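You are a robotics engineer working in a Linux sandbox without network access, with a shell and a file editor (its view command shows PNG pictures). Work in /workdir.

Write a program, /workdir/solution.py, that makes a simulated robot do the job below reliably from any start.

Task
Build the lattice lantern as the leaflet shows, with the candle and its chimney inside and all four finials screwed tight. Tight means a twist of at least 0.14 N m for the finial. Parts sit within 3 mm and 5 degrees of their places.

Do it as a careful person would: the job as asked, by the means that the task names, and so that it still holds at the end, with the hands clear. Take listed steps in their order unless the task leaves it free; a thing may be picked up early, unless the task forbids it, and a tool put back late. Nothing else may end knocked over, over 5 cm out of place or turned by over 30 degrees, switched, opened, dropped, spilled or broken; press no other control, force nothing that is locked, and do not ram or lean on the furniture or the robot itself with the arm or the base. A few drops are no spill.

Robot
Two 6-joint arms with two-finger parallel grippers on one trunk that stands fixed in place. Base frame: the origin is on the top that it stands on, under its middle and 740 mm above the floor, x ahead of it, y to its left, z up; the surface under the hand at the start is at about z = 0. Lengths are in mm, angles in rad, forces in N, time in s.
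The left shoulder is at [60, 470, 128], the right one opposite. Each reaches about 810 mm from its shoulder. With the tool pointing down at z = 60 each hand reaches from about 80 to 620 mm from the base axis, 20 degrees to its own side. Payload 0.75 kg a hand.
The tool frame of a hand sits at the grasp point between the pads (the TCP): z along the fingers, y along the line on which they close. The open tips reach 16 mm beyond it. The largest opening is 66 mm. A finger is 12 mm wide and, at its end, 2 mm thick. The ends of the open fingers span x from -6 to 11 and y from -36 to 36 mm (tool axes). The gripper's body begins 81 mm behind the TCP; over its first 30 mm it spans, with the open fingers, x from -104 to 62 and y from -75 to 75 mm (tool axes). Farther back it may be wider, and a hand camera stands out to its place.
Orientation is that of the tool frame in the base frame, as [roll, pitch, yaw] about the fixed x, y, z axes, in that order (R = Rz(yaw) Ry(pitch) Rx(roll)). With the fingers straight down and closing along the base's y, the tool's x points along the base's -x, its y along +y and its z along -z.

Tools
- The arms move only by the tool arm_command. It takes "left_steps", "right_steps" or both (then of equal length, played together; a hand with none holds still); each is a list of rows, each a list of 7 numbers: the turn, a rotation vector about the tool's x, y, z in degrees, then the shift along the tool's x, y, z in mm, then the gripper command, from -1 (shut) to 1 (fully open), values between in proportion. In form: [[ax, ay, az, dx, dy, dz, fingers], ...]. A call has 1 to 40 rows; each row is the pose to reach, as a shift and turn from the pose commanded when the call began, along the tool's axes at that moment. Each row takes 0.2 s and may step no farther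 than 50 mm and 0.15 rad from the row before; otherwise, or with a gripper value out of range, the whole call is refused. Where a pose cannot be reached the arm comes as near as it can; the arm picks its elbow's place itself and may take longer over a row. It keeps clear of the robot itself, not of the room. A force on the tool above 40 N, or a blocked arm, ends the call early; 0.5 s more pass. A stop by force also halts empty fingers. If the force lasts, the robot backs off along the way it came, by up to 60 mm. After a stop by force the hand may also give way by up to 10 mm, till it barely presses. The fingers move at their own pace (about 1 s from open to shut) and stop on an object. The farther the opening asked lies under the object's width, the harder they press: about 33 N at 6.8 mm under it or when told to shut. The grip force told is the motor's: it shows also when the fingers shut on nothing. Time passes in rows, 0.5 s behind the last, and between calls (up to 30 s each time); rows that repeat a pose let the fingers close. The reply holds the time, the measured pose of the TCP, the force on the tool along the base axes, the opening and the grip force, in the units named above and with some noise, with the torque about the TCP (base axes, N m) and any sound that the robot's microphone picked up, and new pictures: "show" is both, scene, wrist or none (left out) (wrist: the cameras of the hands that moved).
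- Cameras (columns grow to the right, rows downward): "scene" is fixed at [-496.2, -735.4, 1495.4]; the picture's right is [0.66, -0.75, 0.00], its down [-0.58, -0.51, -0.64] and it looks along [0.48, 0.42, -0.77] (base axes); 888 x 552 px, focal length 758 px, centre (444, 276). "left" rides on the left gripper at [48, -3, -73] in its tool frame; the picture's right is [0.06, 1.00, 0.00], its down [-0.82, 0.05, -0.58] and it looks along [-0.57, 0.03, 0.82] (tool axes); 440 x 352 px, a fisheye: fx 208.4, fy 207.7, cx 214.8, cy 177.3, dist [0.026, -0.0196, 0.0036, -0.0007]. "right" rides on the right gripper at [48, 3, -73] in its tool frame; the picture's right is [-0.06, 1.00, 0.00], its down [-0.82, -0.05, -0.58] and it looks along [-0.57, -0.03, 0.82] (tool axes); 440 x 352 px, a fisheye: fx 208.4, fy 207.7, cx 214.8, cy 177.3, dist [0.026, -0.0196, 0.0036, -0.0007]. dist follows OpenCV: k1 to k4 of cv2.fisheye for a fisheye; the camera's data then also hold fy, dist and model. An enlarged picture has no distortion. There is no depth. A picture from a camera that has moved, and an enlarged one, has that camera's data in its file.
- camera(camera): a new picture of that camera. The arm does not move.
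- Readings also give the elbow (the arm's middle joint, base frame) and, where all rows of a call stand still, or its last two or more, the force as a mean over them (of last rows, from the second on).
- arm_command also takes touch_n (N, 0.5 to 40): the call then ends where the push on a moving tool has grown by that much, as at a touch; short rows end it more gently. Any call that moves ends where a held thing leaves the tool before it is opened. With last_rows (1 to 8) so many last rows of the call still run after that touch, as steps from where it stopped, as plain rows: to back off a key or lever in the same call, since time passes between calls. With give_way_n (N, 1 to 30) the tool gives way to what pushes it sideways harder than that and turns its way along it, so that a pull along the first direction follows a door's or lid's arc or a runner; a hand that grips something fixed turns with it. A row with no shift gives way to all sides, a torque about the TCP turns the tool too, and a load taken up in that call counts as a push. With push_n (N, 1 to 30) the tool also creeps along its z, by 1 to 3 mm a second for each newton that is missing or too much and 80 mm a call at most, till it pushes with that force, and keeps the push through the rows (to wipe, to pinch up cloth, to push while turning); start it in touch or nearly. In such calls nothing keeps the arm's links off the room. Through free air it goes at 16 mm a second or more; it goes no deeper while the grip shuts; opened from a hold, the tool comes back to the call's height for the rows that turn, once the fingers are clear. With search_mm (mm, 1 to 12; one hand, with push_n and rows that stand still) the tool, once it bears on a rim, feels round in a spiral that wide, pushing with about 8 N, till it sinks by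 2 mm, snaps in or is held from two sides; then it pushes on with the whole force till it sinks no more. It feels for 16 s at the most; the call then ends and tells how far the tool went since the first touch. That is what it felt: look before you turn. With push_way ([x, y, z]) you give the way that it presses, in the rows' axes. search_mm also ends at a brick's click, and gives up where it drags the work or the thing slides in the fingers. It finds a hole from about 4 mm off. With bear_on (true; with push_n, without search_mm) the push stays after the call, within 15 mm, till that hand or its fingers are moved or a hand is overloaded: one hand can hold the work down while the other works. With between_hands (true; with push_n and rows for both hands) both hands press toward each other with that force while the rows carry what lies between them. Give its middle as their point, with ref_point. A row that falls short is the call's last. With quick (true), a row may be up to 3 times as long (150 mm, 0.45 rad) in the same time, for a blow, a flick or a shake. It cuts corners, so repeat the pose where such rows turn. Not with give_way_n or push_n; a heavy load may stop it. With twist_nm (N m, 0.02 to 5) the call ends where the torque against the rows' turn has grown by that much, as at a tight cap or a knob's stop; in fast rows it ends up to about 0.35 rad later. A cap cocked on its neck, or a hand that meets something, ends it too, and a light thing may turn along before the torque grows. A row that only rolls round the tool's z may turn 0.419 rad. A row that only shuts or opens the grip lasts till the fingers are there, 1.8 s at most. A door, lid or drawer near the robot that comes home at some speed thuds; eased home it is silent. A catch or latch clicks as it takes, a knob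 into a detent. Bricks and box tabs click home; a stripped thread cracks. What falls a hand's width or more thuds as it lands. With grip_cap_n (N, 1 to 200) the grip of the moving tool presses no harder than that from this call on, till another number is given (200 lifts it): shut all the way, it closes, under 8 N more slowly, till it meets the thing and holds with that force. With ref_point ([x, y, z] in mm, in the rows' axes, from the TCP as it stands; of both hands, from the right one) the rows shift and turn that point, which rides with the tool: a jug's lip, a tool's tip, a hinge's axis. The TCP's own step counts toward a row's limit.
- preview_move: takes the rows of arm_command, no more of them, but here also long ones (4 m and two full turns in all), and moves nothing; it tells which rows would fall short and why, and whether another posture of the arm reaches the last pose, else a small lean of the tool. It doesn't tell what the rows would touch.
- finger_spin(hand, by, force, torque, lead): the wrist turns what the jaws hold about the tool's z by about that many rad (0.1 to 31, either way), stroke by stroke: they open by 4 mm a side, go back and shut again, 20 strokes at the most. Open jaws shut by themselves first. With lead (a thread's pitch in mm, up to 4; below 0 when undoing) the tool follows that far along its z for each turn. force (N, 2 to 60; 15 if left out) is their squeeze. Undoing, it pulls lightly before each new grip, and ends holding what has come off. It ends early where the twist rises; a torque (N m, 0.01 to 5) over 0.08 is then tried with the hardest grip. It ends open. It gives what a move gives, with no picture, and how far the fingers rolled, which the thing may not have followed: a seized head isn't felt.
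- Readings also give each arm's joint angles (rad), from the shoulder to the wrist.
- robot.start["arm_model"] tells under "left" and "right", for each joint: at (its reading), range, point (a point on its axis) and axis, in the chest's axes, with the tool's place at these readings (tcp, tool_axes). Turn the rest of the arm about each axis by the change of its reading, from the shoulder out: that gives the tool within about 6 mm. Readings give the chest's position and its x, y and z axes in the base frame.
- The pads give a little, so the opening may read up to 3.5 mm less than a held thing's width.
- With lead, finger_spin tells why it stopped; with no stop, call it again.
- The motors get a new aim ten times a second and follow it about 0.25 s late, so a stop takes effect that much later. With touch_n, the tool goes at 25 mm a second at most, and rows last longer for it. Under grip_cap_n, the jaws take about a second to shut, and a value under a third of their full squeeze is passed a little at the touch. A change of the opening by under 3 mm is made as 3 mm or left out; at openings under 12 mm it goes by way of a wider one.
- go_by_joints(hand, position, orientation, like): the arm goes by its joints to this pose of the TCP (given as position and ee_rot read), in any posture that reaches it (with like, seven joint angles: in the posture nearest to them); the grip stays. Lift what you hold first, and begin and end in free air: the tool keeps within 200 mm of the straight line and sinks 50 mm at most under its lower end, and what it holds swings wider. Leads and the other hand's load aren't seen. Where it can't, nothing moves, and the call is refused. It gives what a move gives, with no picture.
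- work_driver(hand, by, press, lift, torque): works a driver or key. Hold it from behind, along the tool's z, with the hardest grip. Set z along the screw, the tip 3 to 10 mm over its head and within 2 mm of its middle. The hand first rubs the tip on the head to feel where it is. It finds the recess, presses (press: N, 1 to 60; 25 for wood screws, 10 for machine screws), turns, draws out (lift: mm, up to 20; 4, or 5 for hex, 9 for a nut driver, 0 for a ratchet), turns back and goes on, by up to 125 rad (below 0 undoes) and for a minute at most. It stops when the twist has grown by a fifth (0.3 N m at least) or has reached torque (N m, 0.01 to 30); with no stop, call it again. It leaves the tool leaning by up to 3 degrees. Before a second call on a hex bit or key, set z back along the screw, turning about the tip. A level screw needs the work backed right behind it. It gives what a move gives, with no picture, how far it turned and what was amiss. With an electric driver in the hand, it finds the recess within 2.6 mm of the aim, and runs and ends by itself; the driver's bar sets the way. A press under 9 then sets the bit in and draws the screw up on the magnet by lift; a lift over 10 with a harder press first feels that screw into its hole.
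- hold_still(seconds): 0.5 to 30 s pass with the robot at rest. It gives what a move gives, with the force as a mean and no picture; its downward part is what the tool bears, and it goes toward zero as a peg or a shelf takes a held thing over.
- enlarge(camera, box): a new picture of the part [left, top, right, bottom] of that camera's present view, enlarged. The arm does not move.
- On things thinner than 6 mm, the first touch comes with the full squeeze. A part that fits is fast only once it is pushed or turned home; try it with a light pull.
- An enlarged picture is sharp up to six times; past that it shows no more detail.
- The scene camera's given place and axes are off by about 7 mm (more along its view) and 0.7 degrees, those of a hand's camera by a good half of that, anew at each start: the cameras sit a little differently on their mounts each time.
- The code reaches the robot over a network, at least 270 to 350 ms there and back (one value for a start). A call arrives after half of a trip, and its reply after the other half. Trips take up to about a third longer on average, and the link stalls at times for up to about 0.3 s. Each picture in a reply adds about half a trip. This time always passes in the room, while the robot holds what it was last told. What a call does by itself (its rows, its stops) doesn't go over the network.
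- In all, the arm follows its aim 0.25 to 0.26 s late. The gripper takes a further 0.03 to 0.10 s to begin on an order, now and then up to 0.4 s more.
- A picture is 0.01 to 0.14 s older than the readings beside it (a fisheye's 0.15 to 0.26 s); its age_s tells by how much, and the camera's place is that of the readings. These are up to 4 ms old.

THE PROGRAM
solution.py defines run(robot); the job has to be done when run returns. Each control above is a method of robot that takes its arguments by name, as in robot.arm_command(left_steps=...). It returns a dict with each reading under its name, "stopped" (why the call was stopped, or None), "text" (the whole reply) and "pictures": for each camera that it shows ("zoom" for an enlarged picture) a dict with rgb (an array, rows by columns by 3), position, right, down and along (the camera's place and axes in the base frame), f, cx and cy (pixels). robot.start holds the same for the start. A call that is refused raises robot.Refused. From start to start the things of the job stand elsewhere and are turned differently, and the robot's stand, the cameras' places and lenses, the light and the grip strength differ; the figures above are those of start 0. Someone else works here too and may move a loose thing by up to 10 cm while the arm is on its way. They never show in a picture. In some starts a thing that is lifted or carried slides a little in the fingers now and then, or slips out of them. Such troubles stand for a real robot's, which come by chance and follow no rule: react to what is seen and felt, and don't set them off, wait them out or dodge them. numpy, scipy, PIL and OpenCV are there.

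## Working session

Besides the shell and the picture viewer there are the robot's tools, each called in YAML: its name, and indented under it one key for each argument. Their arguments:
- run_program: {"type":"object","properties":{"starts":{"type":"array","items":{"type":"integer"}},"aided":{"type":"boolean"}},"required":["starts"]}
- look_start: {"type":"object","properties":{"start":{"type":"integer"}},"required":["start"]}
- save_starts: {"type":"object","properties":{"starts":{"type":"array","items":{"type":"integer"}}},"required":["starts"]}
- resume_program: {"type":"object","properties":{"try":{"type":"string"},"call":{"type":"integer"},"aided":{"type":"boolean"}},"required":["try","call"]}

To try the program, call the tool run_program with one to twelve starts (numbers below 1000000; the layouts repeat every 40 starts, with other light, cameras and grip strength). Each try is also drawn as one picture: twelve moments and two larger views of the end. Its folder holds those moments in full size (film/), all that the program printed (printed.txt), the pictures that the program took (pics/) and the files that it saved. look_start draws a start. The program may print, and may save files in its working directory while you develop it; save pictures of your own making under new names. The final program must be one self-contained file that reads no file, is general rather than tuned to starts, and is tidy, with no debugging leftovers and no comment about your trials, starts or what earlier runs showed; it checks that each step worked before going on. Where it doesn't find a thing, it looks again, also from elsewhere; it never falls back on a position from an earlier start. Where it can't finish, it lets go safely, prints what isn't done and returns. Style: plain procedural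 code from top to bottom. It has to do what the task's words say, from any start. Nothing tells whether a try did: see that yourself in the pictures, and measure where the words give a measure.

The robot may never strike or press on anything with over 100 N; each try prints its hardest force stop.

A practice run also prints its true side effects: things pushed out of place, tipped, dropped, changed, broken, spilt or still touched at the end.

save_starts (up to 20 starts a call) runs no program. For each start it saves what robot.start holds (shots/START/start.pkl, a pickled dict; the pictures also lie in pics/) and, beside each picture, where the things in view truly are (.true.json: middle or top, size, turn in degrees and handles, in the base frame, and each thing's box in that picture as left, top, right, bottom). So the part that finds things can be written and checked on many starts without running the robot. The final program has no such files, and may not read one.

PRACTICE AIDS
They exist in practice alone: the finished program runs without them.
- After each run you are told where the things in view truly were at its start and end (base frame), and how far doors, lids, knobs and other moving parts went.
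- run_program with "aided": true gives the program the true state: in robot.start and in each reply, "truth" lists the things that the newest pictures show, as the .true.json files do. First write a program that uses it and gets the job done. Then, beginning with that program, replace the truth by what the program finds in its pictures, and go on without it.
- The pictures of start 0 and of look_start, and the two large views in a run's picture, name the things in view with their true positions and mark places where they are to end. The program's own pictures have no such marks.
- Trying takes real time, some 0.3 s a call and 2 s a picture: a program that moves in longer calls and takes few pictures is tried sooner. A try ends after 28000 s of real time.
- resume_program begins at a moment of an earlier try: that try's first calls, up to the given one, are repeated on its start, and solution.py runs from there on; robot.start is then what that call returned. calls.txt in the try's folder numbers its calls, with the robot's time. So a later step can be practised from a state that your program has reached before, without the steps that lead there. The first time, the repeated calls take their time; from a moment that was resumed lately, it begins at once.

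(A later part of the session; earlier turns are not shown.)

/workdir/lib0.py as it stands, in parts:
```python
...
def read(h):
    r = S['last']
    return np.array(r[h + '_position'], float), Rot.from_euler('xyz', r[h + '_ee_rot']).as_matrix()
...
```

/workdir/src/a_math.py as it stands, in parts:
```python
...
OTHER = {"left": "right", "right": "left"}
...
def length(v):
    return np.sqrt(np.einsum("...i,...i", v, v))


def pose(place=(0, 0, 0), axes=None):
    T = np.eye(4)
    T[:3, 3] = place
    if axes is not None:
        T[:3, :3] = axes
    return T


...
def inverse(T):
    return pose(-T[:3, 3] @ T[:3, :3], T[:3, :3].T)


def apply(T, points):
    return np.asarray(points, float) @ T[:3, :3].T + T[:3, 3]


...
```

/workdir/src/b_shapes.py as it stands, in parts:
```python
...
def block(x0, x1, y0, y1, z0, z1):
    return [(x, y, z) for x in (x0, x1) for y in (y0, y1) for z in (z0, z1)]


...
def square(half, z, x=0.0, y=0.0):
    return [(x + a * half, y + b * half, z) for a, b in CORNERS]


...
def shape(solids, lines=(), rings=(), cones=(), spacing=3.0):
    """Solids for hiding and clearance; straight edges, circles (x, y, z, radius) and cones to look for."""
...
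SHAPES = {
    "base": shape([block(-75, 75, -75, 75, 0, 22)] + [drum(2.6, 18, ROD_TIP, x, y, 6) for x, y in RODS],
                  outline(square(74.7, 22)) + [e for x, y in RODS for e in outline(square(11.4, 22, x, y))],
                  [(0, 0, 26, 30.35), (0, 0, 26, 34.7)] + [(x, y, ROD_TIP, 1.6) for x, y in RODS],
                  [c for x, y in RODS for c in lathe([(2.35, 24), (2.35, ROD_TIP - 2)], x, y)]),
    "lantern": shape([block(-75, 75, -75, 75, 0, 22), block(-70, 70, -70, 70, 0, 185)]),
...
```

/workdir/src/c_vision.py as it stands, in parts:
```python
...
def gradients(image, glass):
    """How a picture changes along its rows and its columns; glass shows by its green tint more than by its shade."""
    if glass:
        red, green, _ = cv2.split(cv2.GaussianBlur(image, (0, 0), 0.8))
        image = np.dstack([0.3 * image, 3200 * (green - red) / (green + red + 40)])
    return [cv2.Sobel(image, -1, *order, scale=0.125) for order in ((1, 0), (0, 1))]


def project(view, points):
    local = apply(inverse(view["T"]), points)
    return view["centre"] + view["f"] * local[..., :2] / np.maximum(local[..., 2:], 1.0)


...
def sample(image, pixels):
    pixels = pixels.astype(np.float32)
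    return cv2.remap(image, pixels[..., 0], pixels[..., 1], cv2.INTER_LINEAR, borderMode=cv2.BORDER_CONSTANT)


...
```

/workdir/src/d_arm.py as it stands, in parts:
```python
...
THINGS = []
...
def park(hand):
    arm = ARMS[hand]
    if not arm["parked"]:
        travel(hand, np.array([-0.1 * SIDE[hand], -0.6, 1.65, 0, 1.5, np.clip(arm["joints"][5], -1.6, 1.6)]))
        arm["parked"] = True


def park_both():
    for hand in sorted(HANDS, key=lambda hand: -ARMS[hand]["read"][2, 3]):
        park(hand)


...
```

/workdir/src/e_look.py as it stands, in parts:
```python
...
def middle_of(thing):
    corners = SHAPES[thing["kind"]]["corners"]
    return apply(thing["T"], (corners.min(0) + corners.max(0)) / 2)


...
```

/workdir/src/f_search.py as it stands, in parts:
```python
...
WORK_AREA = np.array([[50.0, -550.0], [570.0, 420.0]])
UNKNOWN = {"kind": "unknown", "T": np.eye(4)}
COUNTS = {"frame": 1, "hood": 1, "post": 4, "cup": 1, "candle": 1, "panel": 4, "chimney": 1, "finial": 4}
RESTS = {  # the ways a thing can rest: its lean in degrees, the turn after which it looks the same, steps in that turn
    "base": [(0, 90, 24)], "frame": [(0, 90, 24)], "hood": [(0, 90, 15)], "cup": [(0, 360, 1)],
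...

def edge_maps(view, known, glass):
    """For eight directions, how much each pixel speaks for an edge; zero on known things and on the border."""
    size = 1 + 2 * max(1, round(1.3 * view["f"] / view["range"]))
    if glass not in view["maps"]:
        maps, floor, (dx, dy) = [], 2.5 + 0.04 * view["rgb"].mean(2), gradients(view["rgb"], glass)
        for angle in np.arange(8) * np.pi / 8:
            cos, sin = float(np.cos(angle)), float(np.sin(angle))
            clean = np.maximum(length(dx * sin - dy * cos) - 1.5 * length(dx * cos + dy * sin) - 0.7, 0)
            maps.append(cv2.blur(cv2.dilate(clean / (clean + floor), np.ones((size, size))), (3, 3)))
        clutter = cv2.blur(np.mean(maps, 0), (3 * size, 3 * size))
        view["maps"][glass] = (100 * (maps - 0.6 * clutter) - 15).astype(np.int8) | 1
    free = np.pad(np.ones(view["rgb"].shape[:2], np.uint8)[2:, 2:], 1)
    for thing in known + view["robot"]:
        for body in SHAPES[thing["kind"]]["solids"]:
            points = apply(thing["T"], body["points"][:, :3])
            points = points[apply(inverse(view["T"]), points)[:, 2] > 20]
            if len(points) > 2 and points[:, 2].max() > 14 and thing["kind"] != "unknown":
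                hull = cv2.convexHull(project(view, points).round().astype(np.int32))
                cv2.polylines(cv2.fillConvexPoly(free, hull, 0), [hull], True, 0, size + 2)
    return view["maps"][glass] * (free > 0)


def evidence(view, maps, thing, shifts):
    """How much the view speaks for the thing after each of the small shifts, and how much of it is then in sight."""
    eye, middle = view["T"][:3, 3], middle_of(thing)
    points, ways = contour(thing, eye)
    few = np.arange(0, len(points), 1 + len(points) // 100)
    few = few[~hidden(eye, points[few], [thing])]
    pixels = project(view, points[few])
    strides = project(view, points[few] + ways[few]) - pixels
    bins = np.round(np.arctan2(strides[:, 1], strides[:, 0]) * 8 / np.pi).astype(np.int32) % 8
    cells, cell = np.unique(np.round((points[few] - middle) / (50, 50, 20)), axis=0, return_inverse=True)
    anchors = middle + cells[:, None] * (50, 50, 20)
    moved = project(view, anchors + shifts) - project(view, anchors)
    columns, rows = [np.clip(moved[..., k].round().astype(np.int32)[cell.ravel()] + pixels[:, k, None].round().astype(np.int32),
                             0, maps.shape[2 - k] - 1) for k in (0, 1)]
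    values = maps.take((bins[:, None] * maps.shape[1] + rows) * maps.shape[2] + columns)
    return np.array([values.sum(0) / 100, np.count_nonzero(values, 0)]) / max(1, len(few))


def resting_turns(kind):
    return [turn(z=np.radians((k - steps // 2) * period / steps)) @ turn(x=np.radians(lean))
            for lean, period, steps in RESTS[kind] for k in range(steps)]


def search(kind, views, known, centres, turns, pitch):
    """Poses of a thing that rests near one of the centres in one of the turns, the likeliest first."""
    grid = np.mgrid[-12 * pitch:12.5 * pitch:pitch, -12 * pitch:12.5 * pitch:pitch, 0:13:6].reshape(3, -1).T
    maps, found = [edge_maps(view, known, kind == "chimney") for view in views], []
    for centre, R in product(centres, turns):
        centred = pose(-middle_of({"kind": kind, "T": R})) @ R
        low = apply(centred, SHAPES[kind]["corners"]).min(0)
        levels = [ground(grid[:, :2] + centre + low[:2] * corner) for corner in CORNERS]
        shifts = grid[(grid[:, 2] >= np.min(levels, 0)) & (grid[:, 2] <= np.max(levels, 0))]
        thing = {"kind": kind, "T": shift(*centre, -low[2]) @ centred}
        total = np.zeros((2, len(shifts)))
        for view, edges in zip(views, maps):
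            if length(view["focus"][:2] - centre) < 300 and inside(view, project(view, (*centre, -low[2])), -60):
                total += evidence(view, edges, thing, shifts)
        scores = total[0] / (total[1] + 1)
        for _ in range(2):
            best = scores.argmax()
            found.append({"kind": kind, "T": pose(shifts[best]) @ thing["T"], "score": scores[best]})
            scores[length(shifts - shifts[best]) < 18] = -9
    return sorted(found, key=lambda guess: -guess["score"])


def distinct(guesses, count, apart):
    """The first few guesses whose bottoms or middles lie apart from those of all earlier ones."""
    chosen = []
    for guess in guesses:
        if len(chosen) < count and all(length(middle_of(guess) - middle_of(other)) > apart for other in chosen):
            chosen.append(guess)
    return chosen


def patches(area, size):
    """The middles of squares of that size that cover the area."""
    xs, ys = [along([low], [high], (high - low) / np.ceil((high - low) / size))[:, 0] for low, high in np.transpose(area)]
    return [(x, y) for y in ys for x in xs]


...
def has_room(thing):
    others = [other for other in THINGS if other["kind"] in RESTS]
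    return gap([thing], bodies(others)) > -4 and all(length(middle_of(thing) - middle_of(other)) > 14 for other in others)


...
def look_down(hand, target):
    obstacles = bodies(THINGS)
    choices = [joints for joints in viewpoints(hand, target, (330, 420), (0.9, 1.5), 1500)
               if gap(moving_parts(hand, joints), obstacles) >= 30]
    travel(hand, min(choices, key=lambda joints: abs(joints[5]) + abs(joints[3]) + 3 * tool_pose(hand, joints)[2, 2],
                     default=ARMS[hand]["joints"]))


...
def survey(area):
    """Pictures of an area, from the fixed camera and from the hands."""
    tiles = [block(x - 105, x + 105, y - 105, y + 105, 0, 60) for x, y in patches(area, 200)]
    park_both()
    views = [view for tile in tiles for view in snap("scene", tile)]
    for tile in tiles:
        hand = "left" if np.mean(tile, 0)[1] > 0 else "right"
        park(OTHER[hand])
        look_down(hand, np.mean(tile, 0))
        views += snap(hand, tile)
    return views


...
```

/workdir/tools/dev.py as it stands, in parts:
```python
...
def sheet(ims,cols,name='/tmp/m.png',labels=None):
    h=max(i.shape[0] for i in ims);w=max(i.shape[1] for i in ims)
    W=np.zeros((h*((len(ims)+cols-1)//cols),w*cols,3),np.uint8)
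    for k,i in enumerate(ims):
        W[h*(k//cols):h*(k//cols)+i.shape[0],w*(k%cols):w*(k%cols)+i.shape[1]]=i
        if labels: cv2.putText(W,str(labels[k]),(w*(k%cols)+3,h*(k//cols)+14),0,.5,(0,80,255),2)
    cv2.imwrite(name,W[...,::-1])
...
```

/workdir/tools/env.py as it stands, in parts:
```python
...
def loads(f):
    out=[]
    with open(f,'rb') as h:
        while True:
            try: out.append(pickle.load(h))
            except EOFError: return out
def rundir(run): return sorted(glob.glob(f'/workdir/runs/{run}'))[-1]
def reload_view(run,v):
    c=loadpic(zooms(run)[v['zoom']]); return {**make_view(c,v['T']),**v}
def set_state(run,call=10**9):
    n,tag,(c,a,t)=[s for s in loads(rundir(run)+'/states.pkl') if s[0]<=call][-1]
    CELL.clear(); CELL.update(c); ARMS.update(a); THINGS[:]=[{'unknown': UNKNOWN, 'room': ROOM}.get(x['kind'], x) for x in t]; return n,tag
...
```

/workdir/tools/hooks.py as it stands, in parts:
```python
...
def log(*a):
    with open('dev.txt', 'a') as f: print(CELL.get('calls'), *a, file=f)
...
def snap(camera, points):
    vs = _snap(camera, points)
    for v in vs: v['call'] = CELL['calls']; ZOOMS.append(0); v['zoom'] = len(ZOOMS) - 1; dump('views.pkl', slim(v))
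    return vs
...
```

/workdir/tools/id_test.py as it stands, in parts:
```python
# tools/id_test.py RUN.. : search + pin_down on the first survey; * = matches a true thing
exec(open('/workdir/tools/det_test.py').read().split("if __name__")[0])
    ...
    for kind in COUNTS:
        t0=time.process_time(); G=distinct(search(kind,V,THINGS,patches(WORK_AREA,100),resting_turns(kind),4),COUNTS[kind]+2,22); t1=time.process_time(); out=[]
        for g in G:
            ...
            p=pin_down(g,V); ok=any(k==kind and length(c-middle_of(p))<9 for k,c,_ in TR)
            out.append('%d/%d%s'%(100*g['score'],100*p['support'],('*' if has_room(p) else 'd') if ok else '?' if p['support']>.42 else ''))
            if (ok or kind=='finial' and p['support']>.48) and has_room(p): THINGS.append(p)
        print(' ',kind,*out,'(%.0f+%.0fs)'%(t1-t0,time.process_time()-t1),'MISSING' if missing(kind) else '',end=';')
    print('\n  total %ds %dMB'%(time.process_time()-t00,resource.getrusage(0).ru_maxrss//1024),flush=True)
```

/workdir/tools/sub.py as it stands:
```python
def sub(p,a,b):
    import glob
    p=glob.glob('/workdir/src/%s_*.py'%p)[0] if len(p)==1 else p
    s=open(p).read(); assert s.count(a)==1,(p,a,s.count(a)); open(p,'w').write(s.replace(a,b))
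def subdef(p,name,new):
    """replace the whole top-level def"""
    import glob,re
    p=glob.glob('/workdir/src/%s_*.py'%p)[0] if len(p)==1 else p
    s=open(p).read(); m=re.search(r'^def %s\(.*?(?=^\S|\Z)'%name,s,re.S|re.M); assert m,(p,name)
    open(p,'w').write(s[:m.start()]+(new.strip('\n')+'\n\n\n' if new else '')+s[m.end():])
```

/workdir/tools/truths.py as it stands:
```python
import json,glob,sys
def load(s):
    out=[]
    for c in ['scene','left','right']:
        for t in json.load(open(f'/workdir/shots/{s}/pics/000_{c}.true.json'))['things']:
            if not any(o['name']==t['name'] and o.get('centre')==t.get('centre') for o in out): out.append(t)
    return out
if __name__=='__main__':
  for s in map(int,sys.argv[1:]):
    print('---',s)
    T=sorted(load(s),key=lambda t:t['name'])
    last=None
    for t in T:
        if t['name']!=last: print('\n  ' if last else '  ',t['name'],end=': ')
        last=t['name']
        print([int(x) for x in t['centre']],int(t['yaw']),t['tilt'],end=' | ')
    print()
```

```bash
cd /workdir && cat > /tmp/col.py <<'E'
exec(open('/workdir/tools/det_test.py').read().split("if __name__")[0])
ims=[]
for run,idx in (('024_start9',(18,28,3,12)),('024_start12',(18,24,6,9)),('024_start1',(21,24,27,9))):
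    S=loads(rundir(run)+'/surveys.pkl')[0]; set_state(run,S['call']-1); V=[reload_view(run,S['views'][k]) for k in idx]
    for v in V:
        rgb=v['rgb'][:,168:720] if v['camera']=='scene' else v['rgb']; L=np.log(rgb+12); u=L[...,0]-L[...,1]; w=L[...,1]-L[...,2]; u-=np.median(u); w-=np.median(w)
        ims+= [cv2.resize(rgb.astype(np.uint8),(260,260)), cv2.resize(np.clip(np.dstack([u*400,w*400,-u*2000]),0,255).astype(np.uint8),(260,260))]
sheet(ims,6)
E
python3 /tmp/col.py; python3 tools/truths.py 9 12 | grep finial
```

```text
   finial: [129, -296, 9] 70 102 | [140, 260, 12] -168 132 | [161, -4, 21] 150 102 | 
   finial: [481, 192, 15] -25 0 | [138, -220, 9] -106 107 | [285, -270, 21] 101 107 | 
```

View /tmp/m.png

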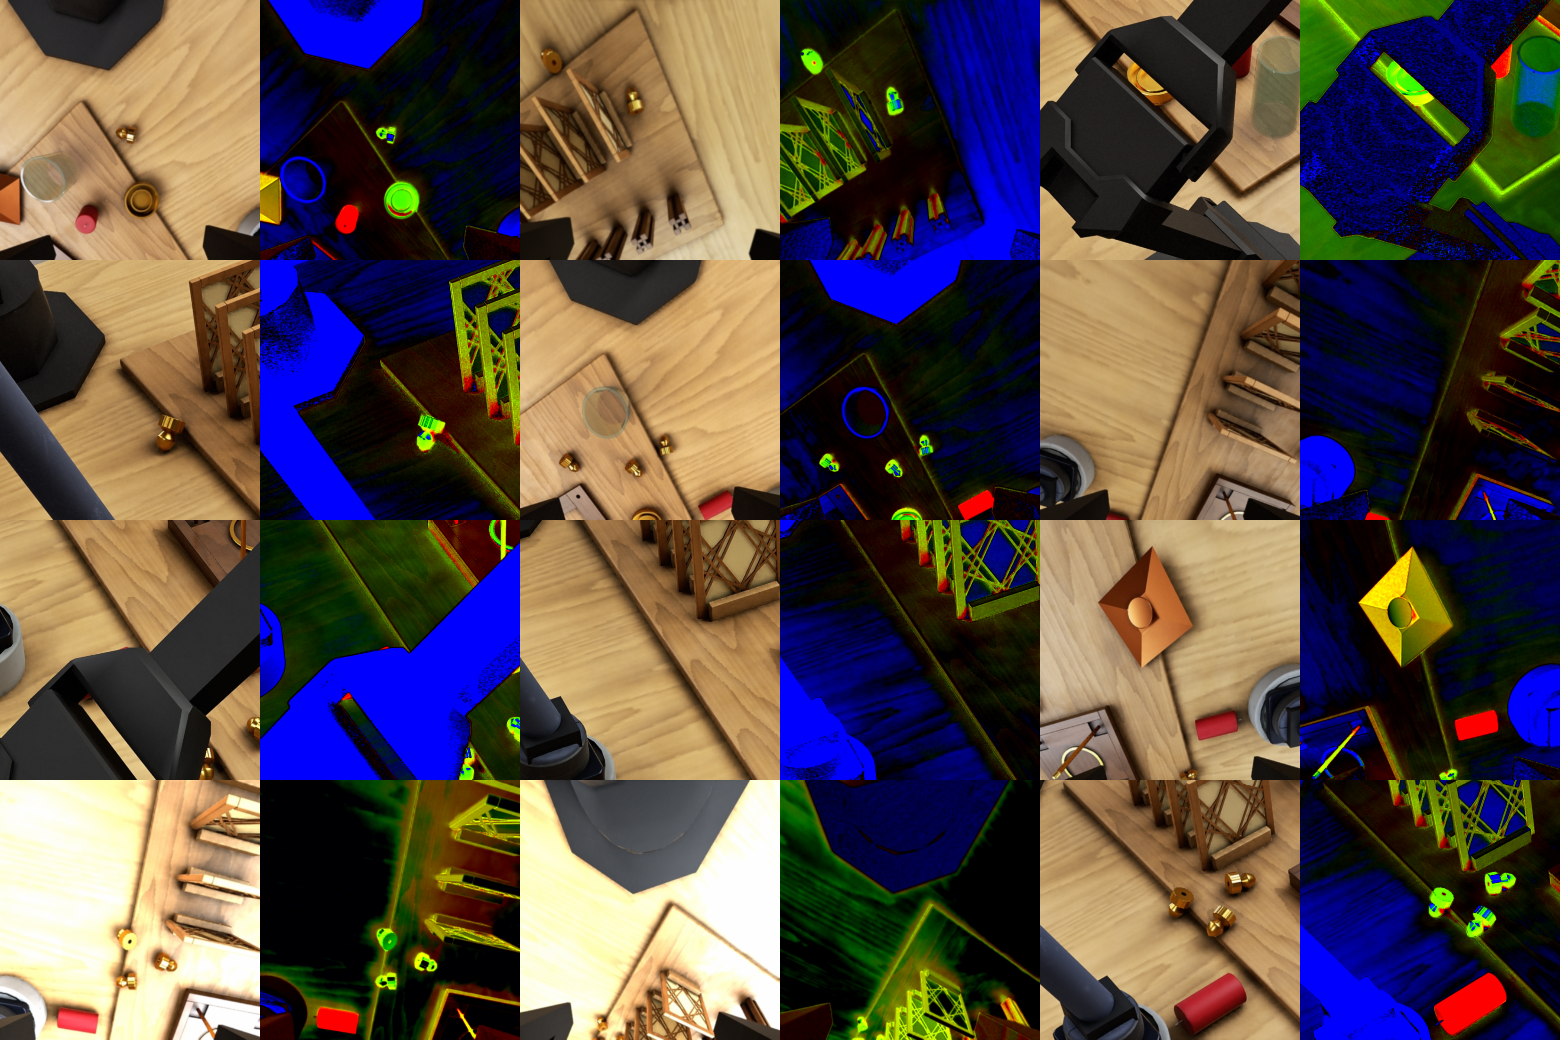

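```bash
cd /workdir && python3 - <<'E'
exec(open('tools/sub.py').read())
subdef('f','edge_maps','''
def unexplained(view, known):
    """The pixels that show none of the known things, and are not on the picture's border."""
    free = np.pad(np.ones(view["rgb"].shape[:2], np.uint8)[2:, 2:], 1)
    for thing in known + view["robot"]:
        for body in SHAPES[thing["kind"]]["solids"]:
            points = apply(thing["T"], body["points"][:, :3])
            points = points[apply(inverse(view["T"]), points)[:, 2] > 20]
            if len(points) > 2 and points[:, 2].max() > 14 and thing is not UNKNOWN:
                hull = cv2.convexHull(project(view, points).round().astype(np.int32))
                cv2.polylines(cv2.fillConvexPoly(free, hull, 0), [hull], True, 0, 5)
    return free > 0


def edge_maps(view, glass):
    """For eight directions, how much each pixel speaks for an edge, as an odd number."""
    size = 1 + 2 * max(1, round(1.3 * view["f"] / view["range"]))
    if glass not in view["maps"]:
        maps, floor, (dx, dy) = [], 2.5 + 0.04 * view["rgb"].mean(2), gradients(view["rgb"], glass)
        for angle in np.arange(8) * np.pi / 8:
            cos, sin = float(np.cos(angle)), float(np.sin(angle))
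            clean = np.maximum(length(dx * sin - dy * cos) - 1.5 * length(dx * cos + dy * sin) - 0.7, 0)
            maps.append(cv2.blur(cv2.dilate(clean / (clean + floor), np.ones((size, size))), (3, 3)))
        clutter = cv2.blur(sum(maps) / 8, (3 * size, 3 * size))
        view["maps"] = {glass: np.array([(100 * (edges - 0.6 * clutter) - 15).astype(np.int8) | 1 for edges in maps])}
    return view["maps"][glass]
''')
sub('f','[edge_maps(view, known, kind == "chimney") for view','[edge_maps(view, kind == "chimney") * unexplained(view, known) for view')
sub('f','- centre) < 300 and','- centre) < 230 and')
sub('f','def distinct(','''def search_by_colour(kind, views, area):
    """Places where the views show a small patch in the colour of a kind of thing, the likeliest first."""
    places, total = np.array([[(x, y, z) for x, y in patches(area, 5)] for z in (10, 22, 40)]), 0
    for view in views:
        tint, free = np.log(view["rgb"] + 12) @ np.float32(TINTS[kind]), unexplained(view, THINGS)
        tinted = np.float32(free & (tint > np.percentile(np.append(tint[free], 0), 70) + 0.35))
        near, wide = [(1 + int(size * view["f"] / view["range"]),) * 2 for size in (14, 70)]
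        maps = np.dstack([cv2.blur(tinted, near) - cv2.blur(tinted, wide), cv2.blur(np.float32(free), near)])
        total = total + sample(maps, project(view, places)).reshape(-1, 2)
    scores = total[:, 0] / (total[:, 1] + 1)
    centred = pose(-middle_of({"kind": kind, "T": np.eye(4)}))
    return [{"kind": kind, "T": pose(places.reshape(-1, 3)[k]) @ centred, "score": scores[k]}
            for k in np.argsort(-scores) if scores[k] > 0.1]


def distinct(''')
sub('f','RESTS = {','TINTS = {"candle": (1, -1, 0), "finial": (0, 1, -1)}\nRESTS = {')
sub('f','''    tiles = [block(x - 105, x + 105, y - 105, y + 105, 0, 60) for x, y in patches(area, 200)]
    park_both()
    views = [view for tile in tiles for view in snap("scene", tile)]
    for tile in tiles:
        hand = "left" if np.mean(tile, 0)[1] > 0 else "right"
        park(OTHER[hand])
        look_down(hand, np.mean(tile, 0))
        views += snap(hand, tile)
''','''    park_both()
    views = [view for x, y in patches(area, 270) for view in snap("scene", square(140, 30, x, y))]
    for x, y in patches(area, 200):
        hand = "left" if y > 0 else "right"
        park(OTHER[hand])
        look_down(hand, (x, y, 30))
        views += snap(hand, square(110, 40, x, y))
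''')
sub('tools/id_test.py',"distinct(search(kind,V,THINGS,patches(WORK_AREA,100),resting_turns(kind),4),","distinct(search_by_colour(kind,V,WORK_AREA) if kind in TINTS else search(kind,V,THINGS,patches(WORK_AREA,100),resting_turns(kind)[:6 if kind=='post' else 99],4),")
sub('tools/id_test.py',"print(' ',kind,*out,'(%.0f+%.0fs)'%(t1-t0,time.process_time()-t1),","print('',kind[:3],*out,")
E
(python3 tools/id_test.py 024_start12 024_start1 024_start2 023_start0 023_start25 > /tmp/p1.txt 2>&1 &); python3 tools/id_test.py 024_start9 024_start7 024_start4 023_start6 023_start14; sleep 10; cat /tmp/p1.txt
```

```text
== 024_start9 board 0.38 0s
 fra 26/62* 16/23 16/32 ; hoo 36/67* 14/11 14/12 ; pos 30/68* 30/67* 30/65* 22/66* 20/12 17/10 ; cup 30/68* 13/15 13/21 ; can 51/21 49/66* 47/59d ; pan 24/56* 21/50* 20/64* 20/57* 14/19 13/27 ; chi 21/40* 14/14 13/23 ; fin 61/56* 59/54* 49/36 43/37 42/35d 36/39d MISSING;
  total 88s 433MB
== 024_start7 board 0.36 0s
 fra 37/73* 18/32 17/18 ; hoo 40/67* 13/14 13/14 ; pos 38/66* 34/73* 33/72* 33/74* 22/13 22/20 ; cup 39/74* 12/18 11/18 ; can 62/67* 53/72d 52/68d ; pan 31/57* 30/61* 28/61* 25/56* 23/41 19/35 ; chi 21/62* 16/31 15/18 ; fin 66/64* 62/63* 59/62? 51/34 50/30d 46/48* ;
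  total 84s 450MB
== 024_start4 board 0.42 0s
 fra 28/68* 16/32 14/24 ; hoo 19/74* 14/14 14/12 ; pos 40/72* 37/70* 34/69* 31/70* 28/13 19/28 ; cup 41/71* 12/25 11/17 ; can 58/36* 57/26 56/17 ; pan 29/58* 25/58* 23/62* 21/58* 18/22 17/21 ; chi 19/57* 15/24 14/37 ; fin 63/54* 60/55* 55/63? 47/57* 46/27 44/27 ;
  total 95s 453MB
== 023_start6 board 0.38 0s
 fra 30/71* 14/22 13/26 ; hoo 26/67* 10/15 9/16 ; pos 32/61* 32/64* 29/62* 27/69* 24/27 18/14 ; cup 31/62* 11/21 11/11 ; can 56/71* 54/71d 52/71d ; pan 30/55* 24/39 23/58* 21/42? 20/54* 19/61* ; chi 27/50* 20/74? 13/72? ; fin 49/57* 49/54* 49/38* 38/25d 35/28 31/24 MISSING;
  total 60s 453MB
== 023_start14 board 0.40 0s
 fra 29/69* 14/51? 13/26 ; hoo 33/63* 13/17 12/18 ; pos 33/62* 32/62* 31/69* 29/67* 22/15 22/46? ; cup 28/57* 12/9 10/10 ; can 56/68* 43/40d 37/66d ; pan 24/58* 23/66* 20/59* 18/58* 16/19 16/20 ; chi 29/42* 13/21 13/32 ; fin 61/45? 54/50* 46/45* 43/35 40/48* 39/22 MISSING;
  total 63s 453MB
== 024_start12 board 0.37 0s
 fra 35/73* 18/38 13/16 ; hoo 31/72* 11/15 10/24 ; pos 38/70* 34/68* 32/70* 25/72* 24/18 22/18 ; cup 32/66* 11/29 10/15 ; can 47/14 47/70* 44/15 ; pan 26/55* 21/63* 20/64* 19/64* 18/34 16/25 ; chi 31/45* 17/18 15/18 ; fin 63/64* 54/60* 53/56? 45/22 44/49* 36/25d ;
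  total 86s 433MB
== 024_start1 board 0.34 2s
 fra 31/71* 16/32 16/43? ; hoo 27/66* 13/15 12/15 ; pos 34/69* 31/67* 29/67* 24/64* 20/10 18/56d ; cup 29/72* 9/23 9/16 ; can 57/42? 56/45? 48/64* ; pan 27/52* 23/51* 22/61* 17/58* 17/15 16/15 ; chi 25/54* 15/30 14/40 ; fin 64/55* 56/54* 53/54? 53/54* 41/28 39/21 ;
  total 91s 448MB
== 024_start2 board 0.42 0s
 fra 27/63* 16/34 13/17 ; hoo 16/67* 12/15 11/12 ; pos 35/69* 34/67* 31/67* 26/70* 21/15 19/41d ; cup 29/65* 10/28 9/24 ; can 55/38 51/40* 49/40 ; pan 29/56* 18/54* 18/61* 17/65* 16/15 15/39 ; chi 17/46* 13/28 13/39 ; fin 66/53* 60/55? 57/58* 51/49* 44/30d 42/31 ;
  total 83s 456MB
== 023_start0 board 0.44 0s
 fra 35/71* 17/46? 16/44? ; hoo 14/25 13/67* 11/14 ; pos 34/70* 33/69* 30/67* 29/69* 17/10 17/13 ; cup 39/71* 11/25 10/17 ; can 55/35 54/37 46/62* ; pan 27/57* 25/52* 23/59* 20/60* 19/22 16/19 ; chi 30/48* 15/32 13/16 ; fin 58/49* 51/55? 50/51* 48/52* 37/33d 33/22 ;
  total 62s 456MB
== 023_start25 board 0.39 0s
 fra 25/62* 13/28 12/18 ; hoo 34/71* 11/20 11/10 ; pos 33/65* 32/67* 32/64* 30/70* 24/37d 20/13 ; cup 30/60* 15/14 11/16 ; can 53/41 50/37 42/62* ; pan 29/61* 22/51* 22/59? 21/58? 21/49* 19/58* ; chi 17/16 14/30 13/23 MISSING; fin 55/58? 50/50* 50/50* 47/41* 36/36 34/26 ;
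  total 61s 456MB
```

```bash
cd /workdir && python3 - <<'E'
exec(open('tools/sub.py').read())
subdef('f','search_by_colour','')
subdef('f','edge_maps','''
def edge_maps(view, glass):
    """For eight directions, how much each pixel speaks for an edge, as an odd number."""
    size = 1 + 2 * max(1, round(1.3 * view["f"] / view["range"]))
    if glass not in view["maps"]:
        maps, floor, (dx, dy) = [], 2.5 + 0.04 * view["rgb"].mean(2), gradients(view["rgb"], glass)
        for angle in np.arange(8) * np.pi / 8:
            cos, sin = float(np.cos(angle)), float(np.sin(angle))
            clean = np.maximum(length(dx * sin - dy * cos) - 1.5 * length(dx * cos + dy * sin) - 0.7, 0)
            maps.append(cv2.blur(cv2.dilate(clean / (clean + floor), np.ones((size, size))), (3, 3)))
        clutter = cv2.blur(sum(maps) / 8, (3 * size, 3 * size))
        view["maps"] = {glass: np.array([(100 * (edges - 0.6 * clutter) - 15).astype(np.int8) | 1 for edges in maps])}
    return view["maps"][glass]


def clues(view, kind, known):
    """The edges, and the small patches in the colour of this kind of thing, that no known thing accounts for."""
    tint, free = np.log(view["rgb"] + 12) @ np.float32(TINTS.get(kind, (0, 0, 0))), unexplained(view, known)
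    tinted = np.float32(free & (tint > np.percentile(np.append(tint[free], 0), 70) + 0.35))
    near, wide = [cv2.blur(tinted, (1 + int(size * view["f"] / view["range"]),) * 2) for size in (24, 90)]
    return edge_maps(view, kind == "chimney") * free, 0.7 * (near - wide)
''')
sub('f','def evidence(view, maps, thing, shifts)','def evidence(view, maps, colour, thing, shifts)')
sub('f','''    return np.array([values.sum(0) / 100, np.count_nonzero(values, 0)]) / max(1, len(few))''','''    tint = sample(colour, project(view, middle + shifts)[None])[0]
    return [values.sum(0) / (100 * len(few) + 1) + tint, np.count_nonzero(values, 0) / (len(few) + 1)]''')
sub('f','[edge_maps(view, kind == "chimney") * unexplained(view, known) for view','[clues(view, kind, known) for view')
sub('f','for view, edges in zip(views, maps):','for view, (edges, colour) in zip(views, maps):')
sub('f','evidence(view, edges, thing, shifts)','evidence(view, edges, colour, thing, shifts)')
sub('tools/id_test.py',"search_by_colour(kind,V,WORK_AREA) if kind in TINTS else ","")
sub('tools/id_test.py',"'?' if p","'?%d%s'%(p['seen'],'r' if has_room(p) else '') if p")
E
(python3 tools/id_test.py 024_start12 024_start1 024_start2  023_start25 > /tmp/p1.txt 2>&1 &); python3 tools/id_test.py 024_start9 024_start4 023_start6 023_start14; sleep 20; cat /tmp/p1.txt
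```

```text
== 024_start9 board 0.38 0s
 fra 26/62* 16/23 16/32 ; hoo 36/67* 14/11 14/12 ; pos 31/68* 30/67* 30/65* 23/66* 20/12 18/10 ; cup 30/68* 13/15 13/21 ; can 63/68* 28/66d 22/24 ; pan 25/56* 21/50* 20/64* 20/57* 14/19 13/27 ; chi 21/40* 14/14 13/23 ; fin 55/55* 53/54* 36/37 24/39* 24/34d 21/22 MISSING;
  total 128s 454MB
== 024_start4 board 0.42 0s
 fra 29/68* 16/32 14/24 ; hoo 19/74* 14/14 14/12 ; pos 40/72* 38/70* 35/69* 32/70* 28/13 20/28 ; cup 41/71* 12/25 11/17 ; can 71/64* 47/16 21/19 ; pan 29/58* 26/58* 24/62* 21/58* 18/22 18/21 ; chi 19/57* 15/24 15/37 ; fin 55/55* 54/63?443r 50/55* 48/57* 27/18 23/20 ;
  total 128s 473MB
== 023_start6 board 0.38 0s
 fra 31/71* 15/22 13/26 ; hoo 27/67* 10/15 9/16 ; pos 33/61* 32/64* 30/62* 28/69* 25/27 19/14 ; cup 31/62* 11/21 11/11 ; can 86/71* 16/20 16/54?82r ; pan 30/55* 24/39 23/58* 21/42?546r 20/54* 20/61* ; chi 28/50* 20/74?211r 13/72?111r ; fin 55/57* 37/54* 33/30* 31/30 17/23 16/22 MISSING;
  total 73s 473MB
== 023_start14 board 0.40 0s
 fra 29/69* 14/51?603 13/26 ; hoo 34/63* 13/17 12/18 ; pos 34/62* 32/62* 31/69* 30/67* 22/15 22/46?1801r ; cup 28/57* 12/9 10/10 ; can 50/68* 39/68d 24/16 ; pan 25/58* 23/66* 20/59* 19/58* 16/19 16/20 ; chi 29/42* 13/21 13/32 ; fin 47/45?307r 44/50* 43/45* 38/48* 24/18 23/21 MISSING;
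  total 80s 473MB
== 024_start12 board 0.37 0s
 fra 35/73* 18/38 13/16 ; hoo 31/72* 11/15 10/24 ; pos 38/70* 35/68* 32/70* 25/72* 24/18 22/18 ; cup 32/66* 11/29 10/15 ; can 50/70* 29/23 26/12 ; pan 27/55* 22/63* 20/64* 20/64* 18/34 16/25 ; chi 32/45* 17/18 16/18 ; fin 60/64* 54/60* 44/56?153r 42/48* 25/46?105r 21/27 ;
  total 124s 461MB
== 024_start1 board 0.34 2s
 fra 32/71* 16/32 16/43?1017 ; hoo 27/66* 13/15 12/15 ; pos 35/69* 32/67* 29/67* 25/64* 21/10 19/56d ; cup 29/72* 9/23 9/16 ; can 73/65* 19/17 19/40 ; pan 27/52* 23/51* 22/61* 17/58* 17/15 16/15 ; chi 25/54* 15/30 14/40 ; fin 53/54?487r 52/54* 50/55* 48/54* 21/47?84r 15/20 ;
  total 130s 470MB
== 024_start2 board 0.42 0s
 fra 28/63* 16/34 13/17 ; hoo 17/67* 12/15 11/12 ; pos 36/69* 35/67* 32/67* 27/70* 21/15 19/41d ; cup 29/65* 10/28 9/24 ; can 75/61* 39/18d 17/12 ; pan 30/56* 18/54* 18/61* 17/65* 16/15 15/39 ; chi 17/46* 13/28 13/39 ; fin 64/55?233r 54/53* 53/58* 49/49* 24/21 21/21d ;
  total 111s 497MB
```

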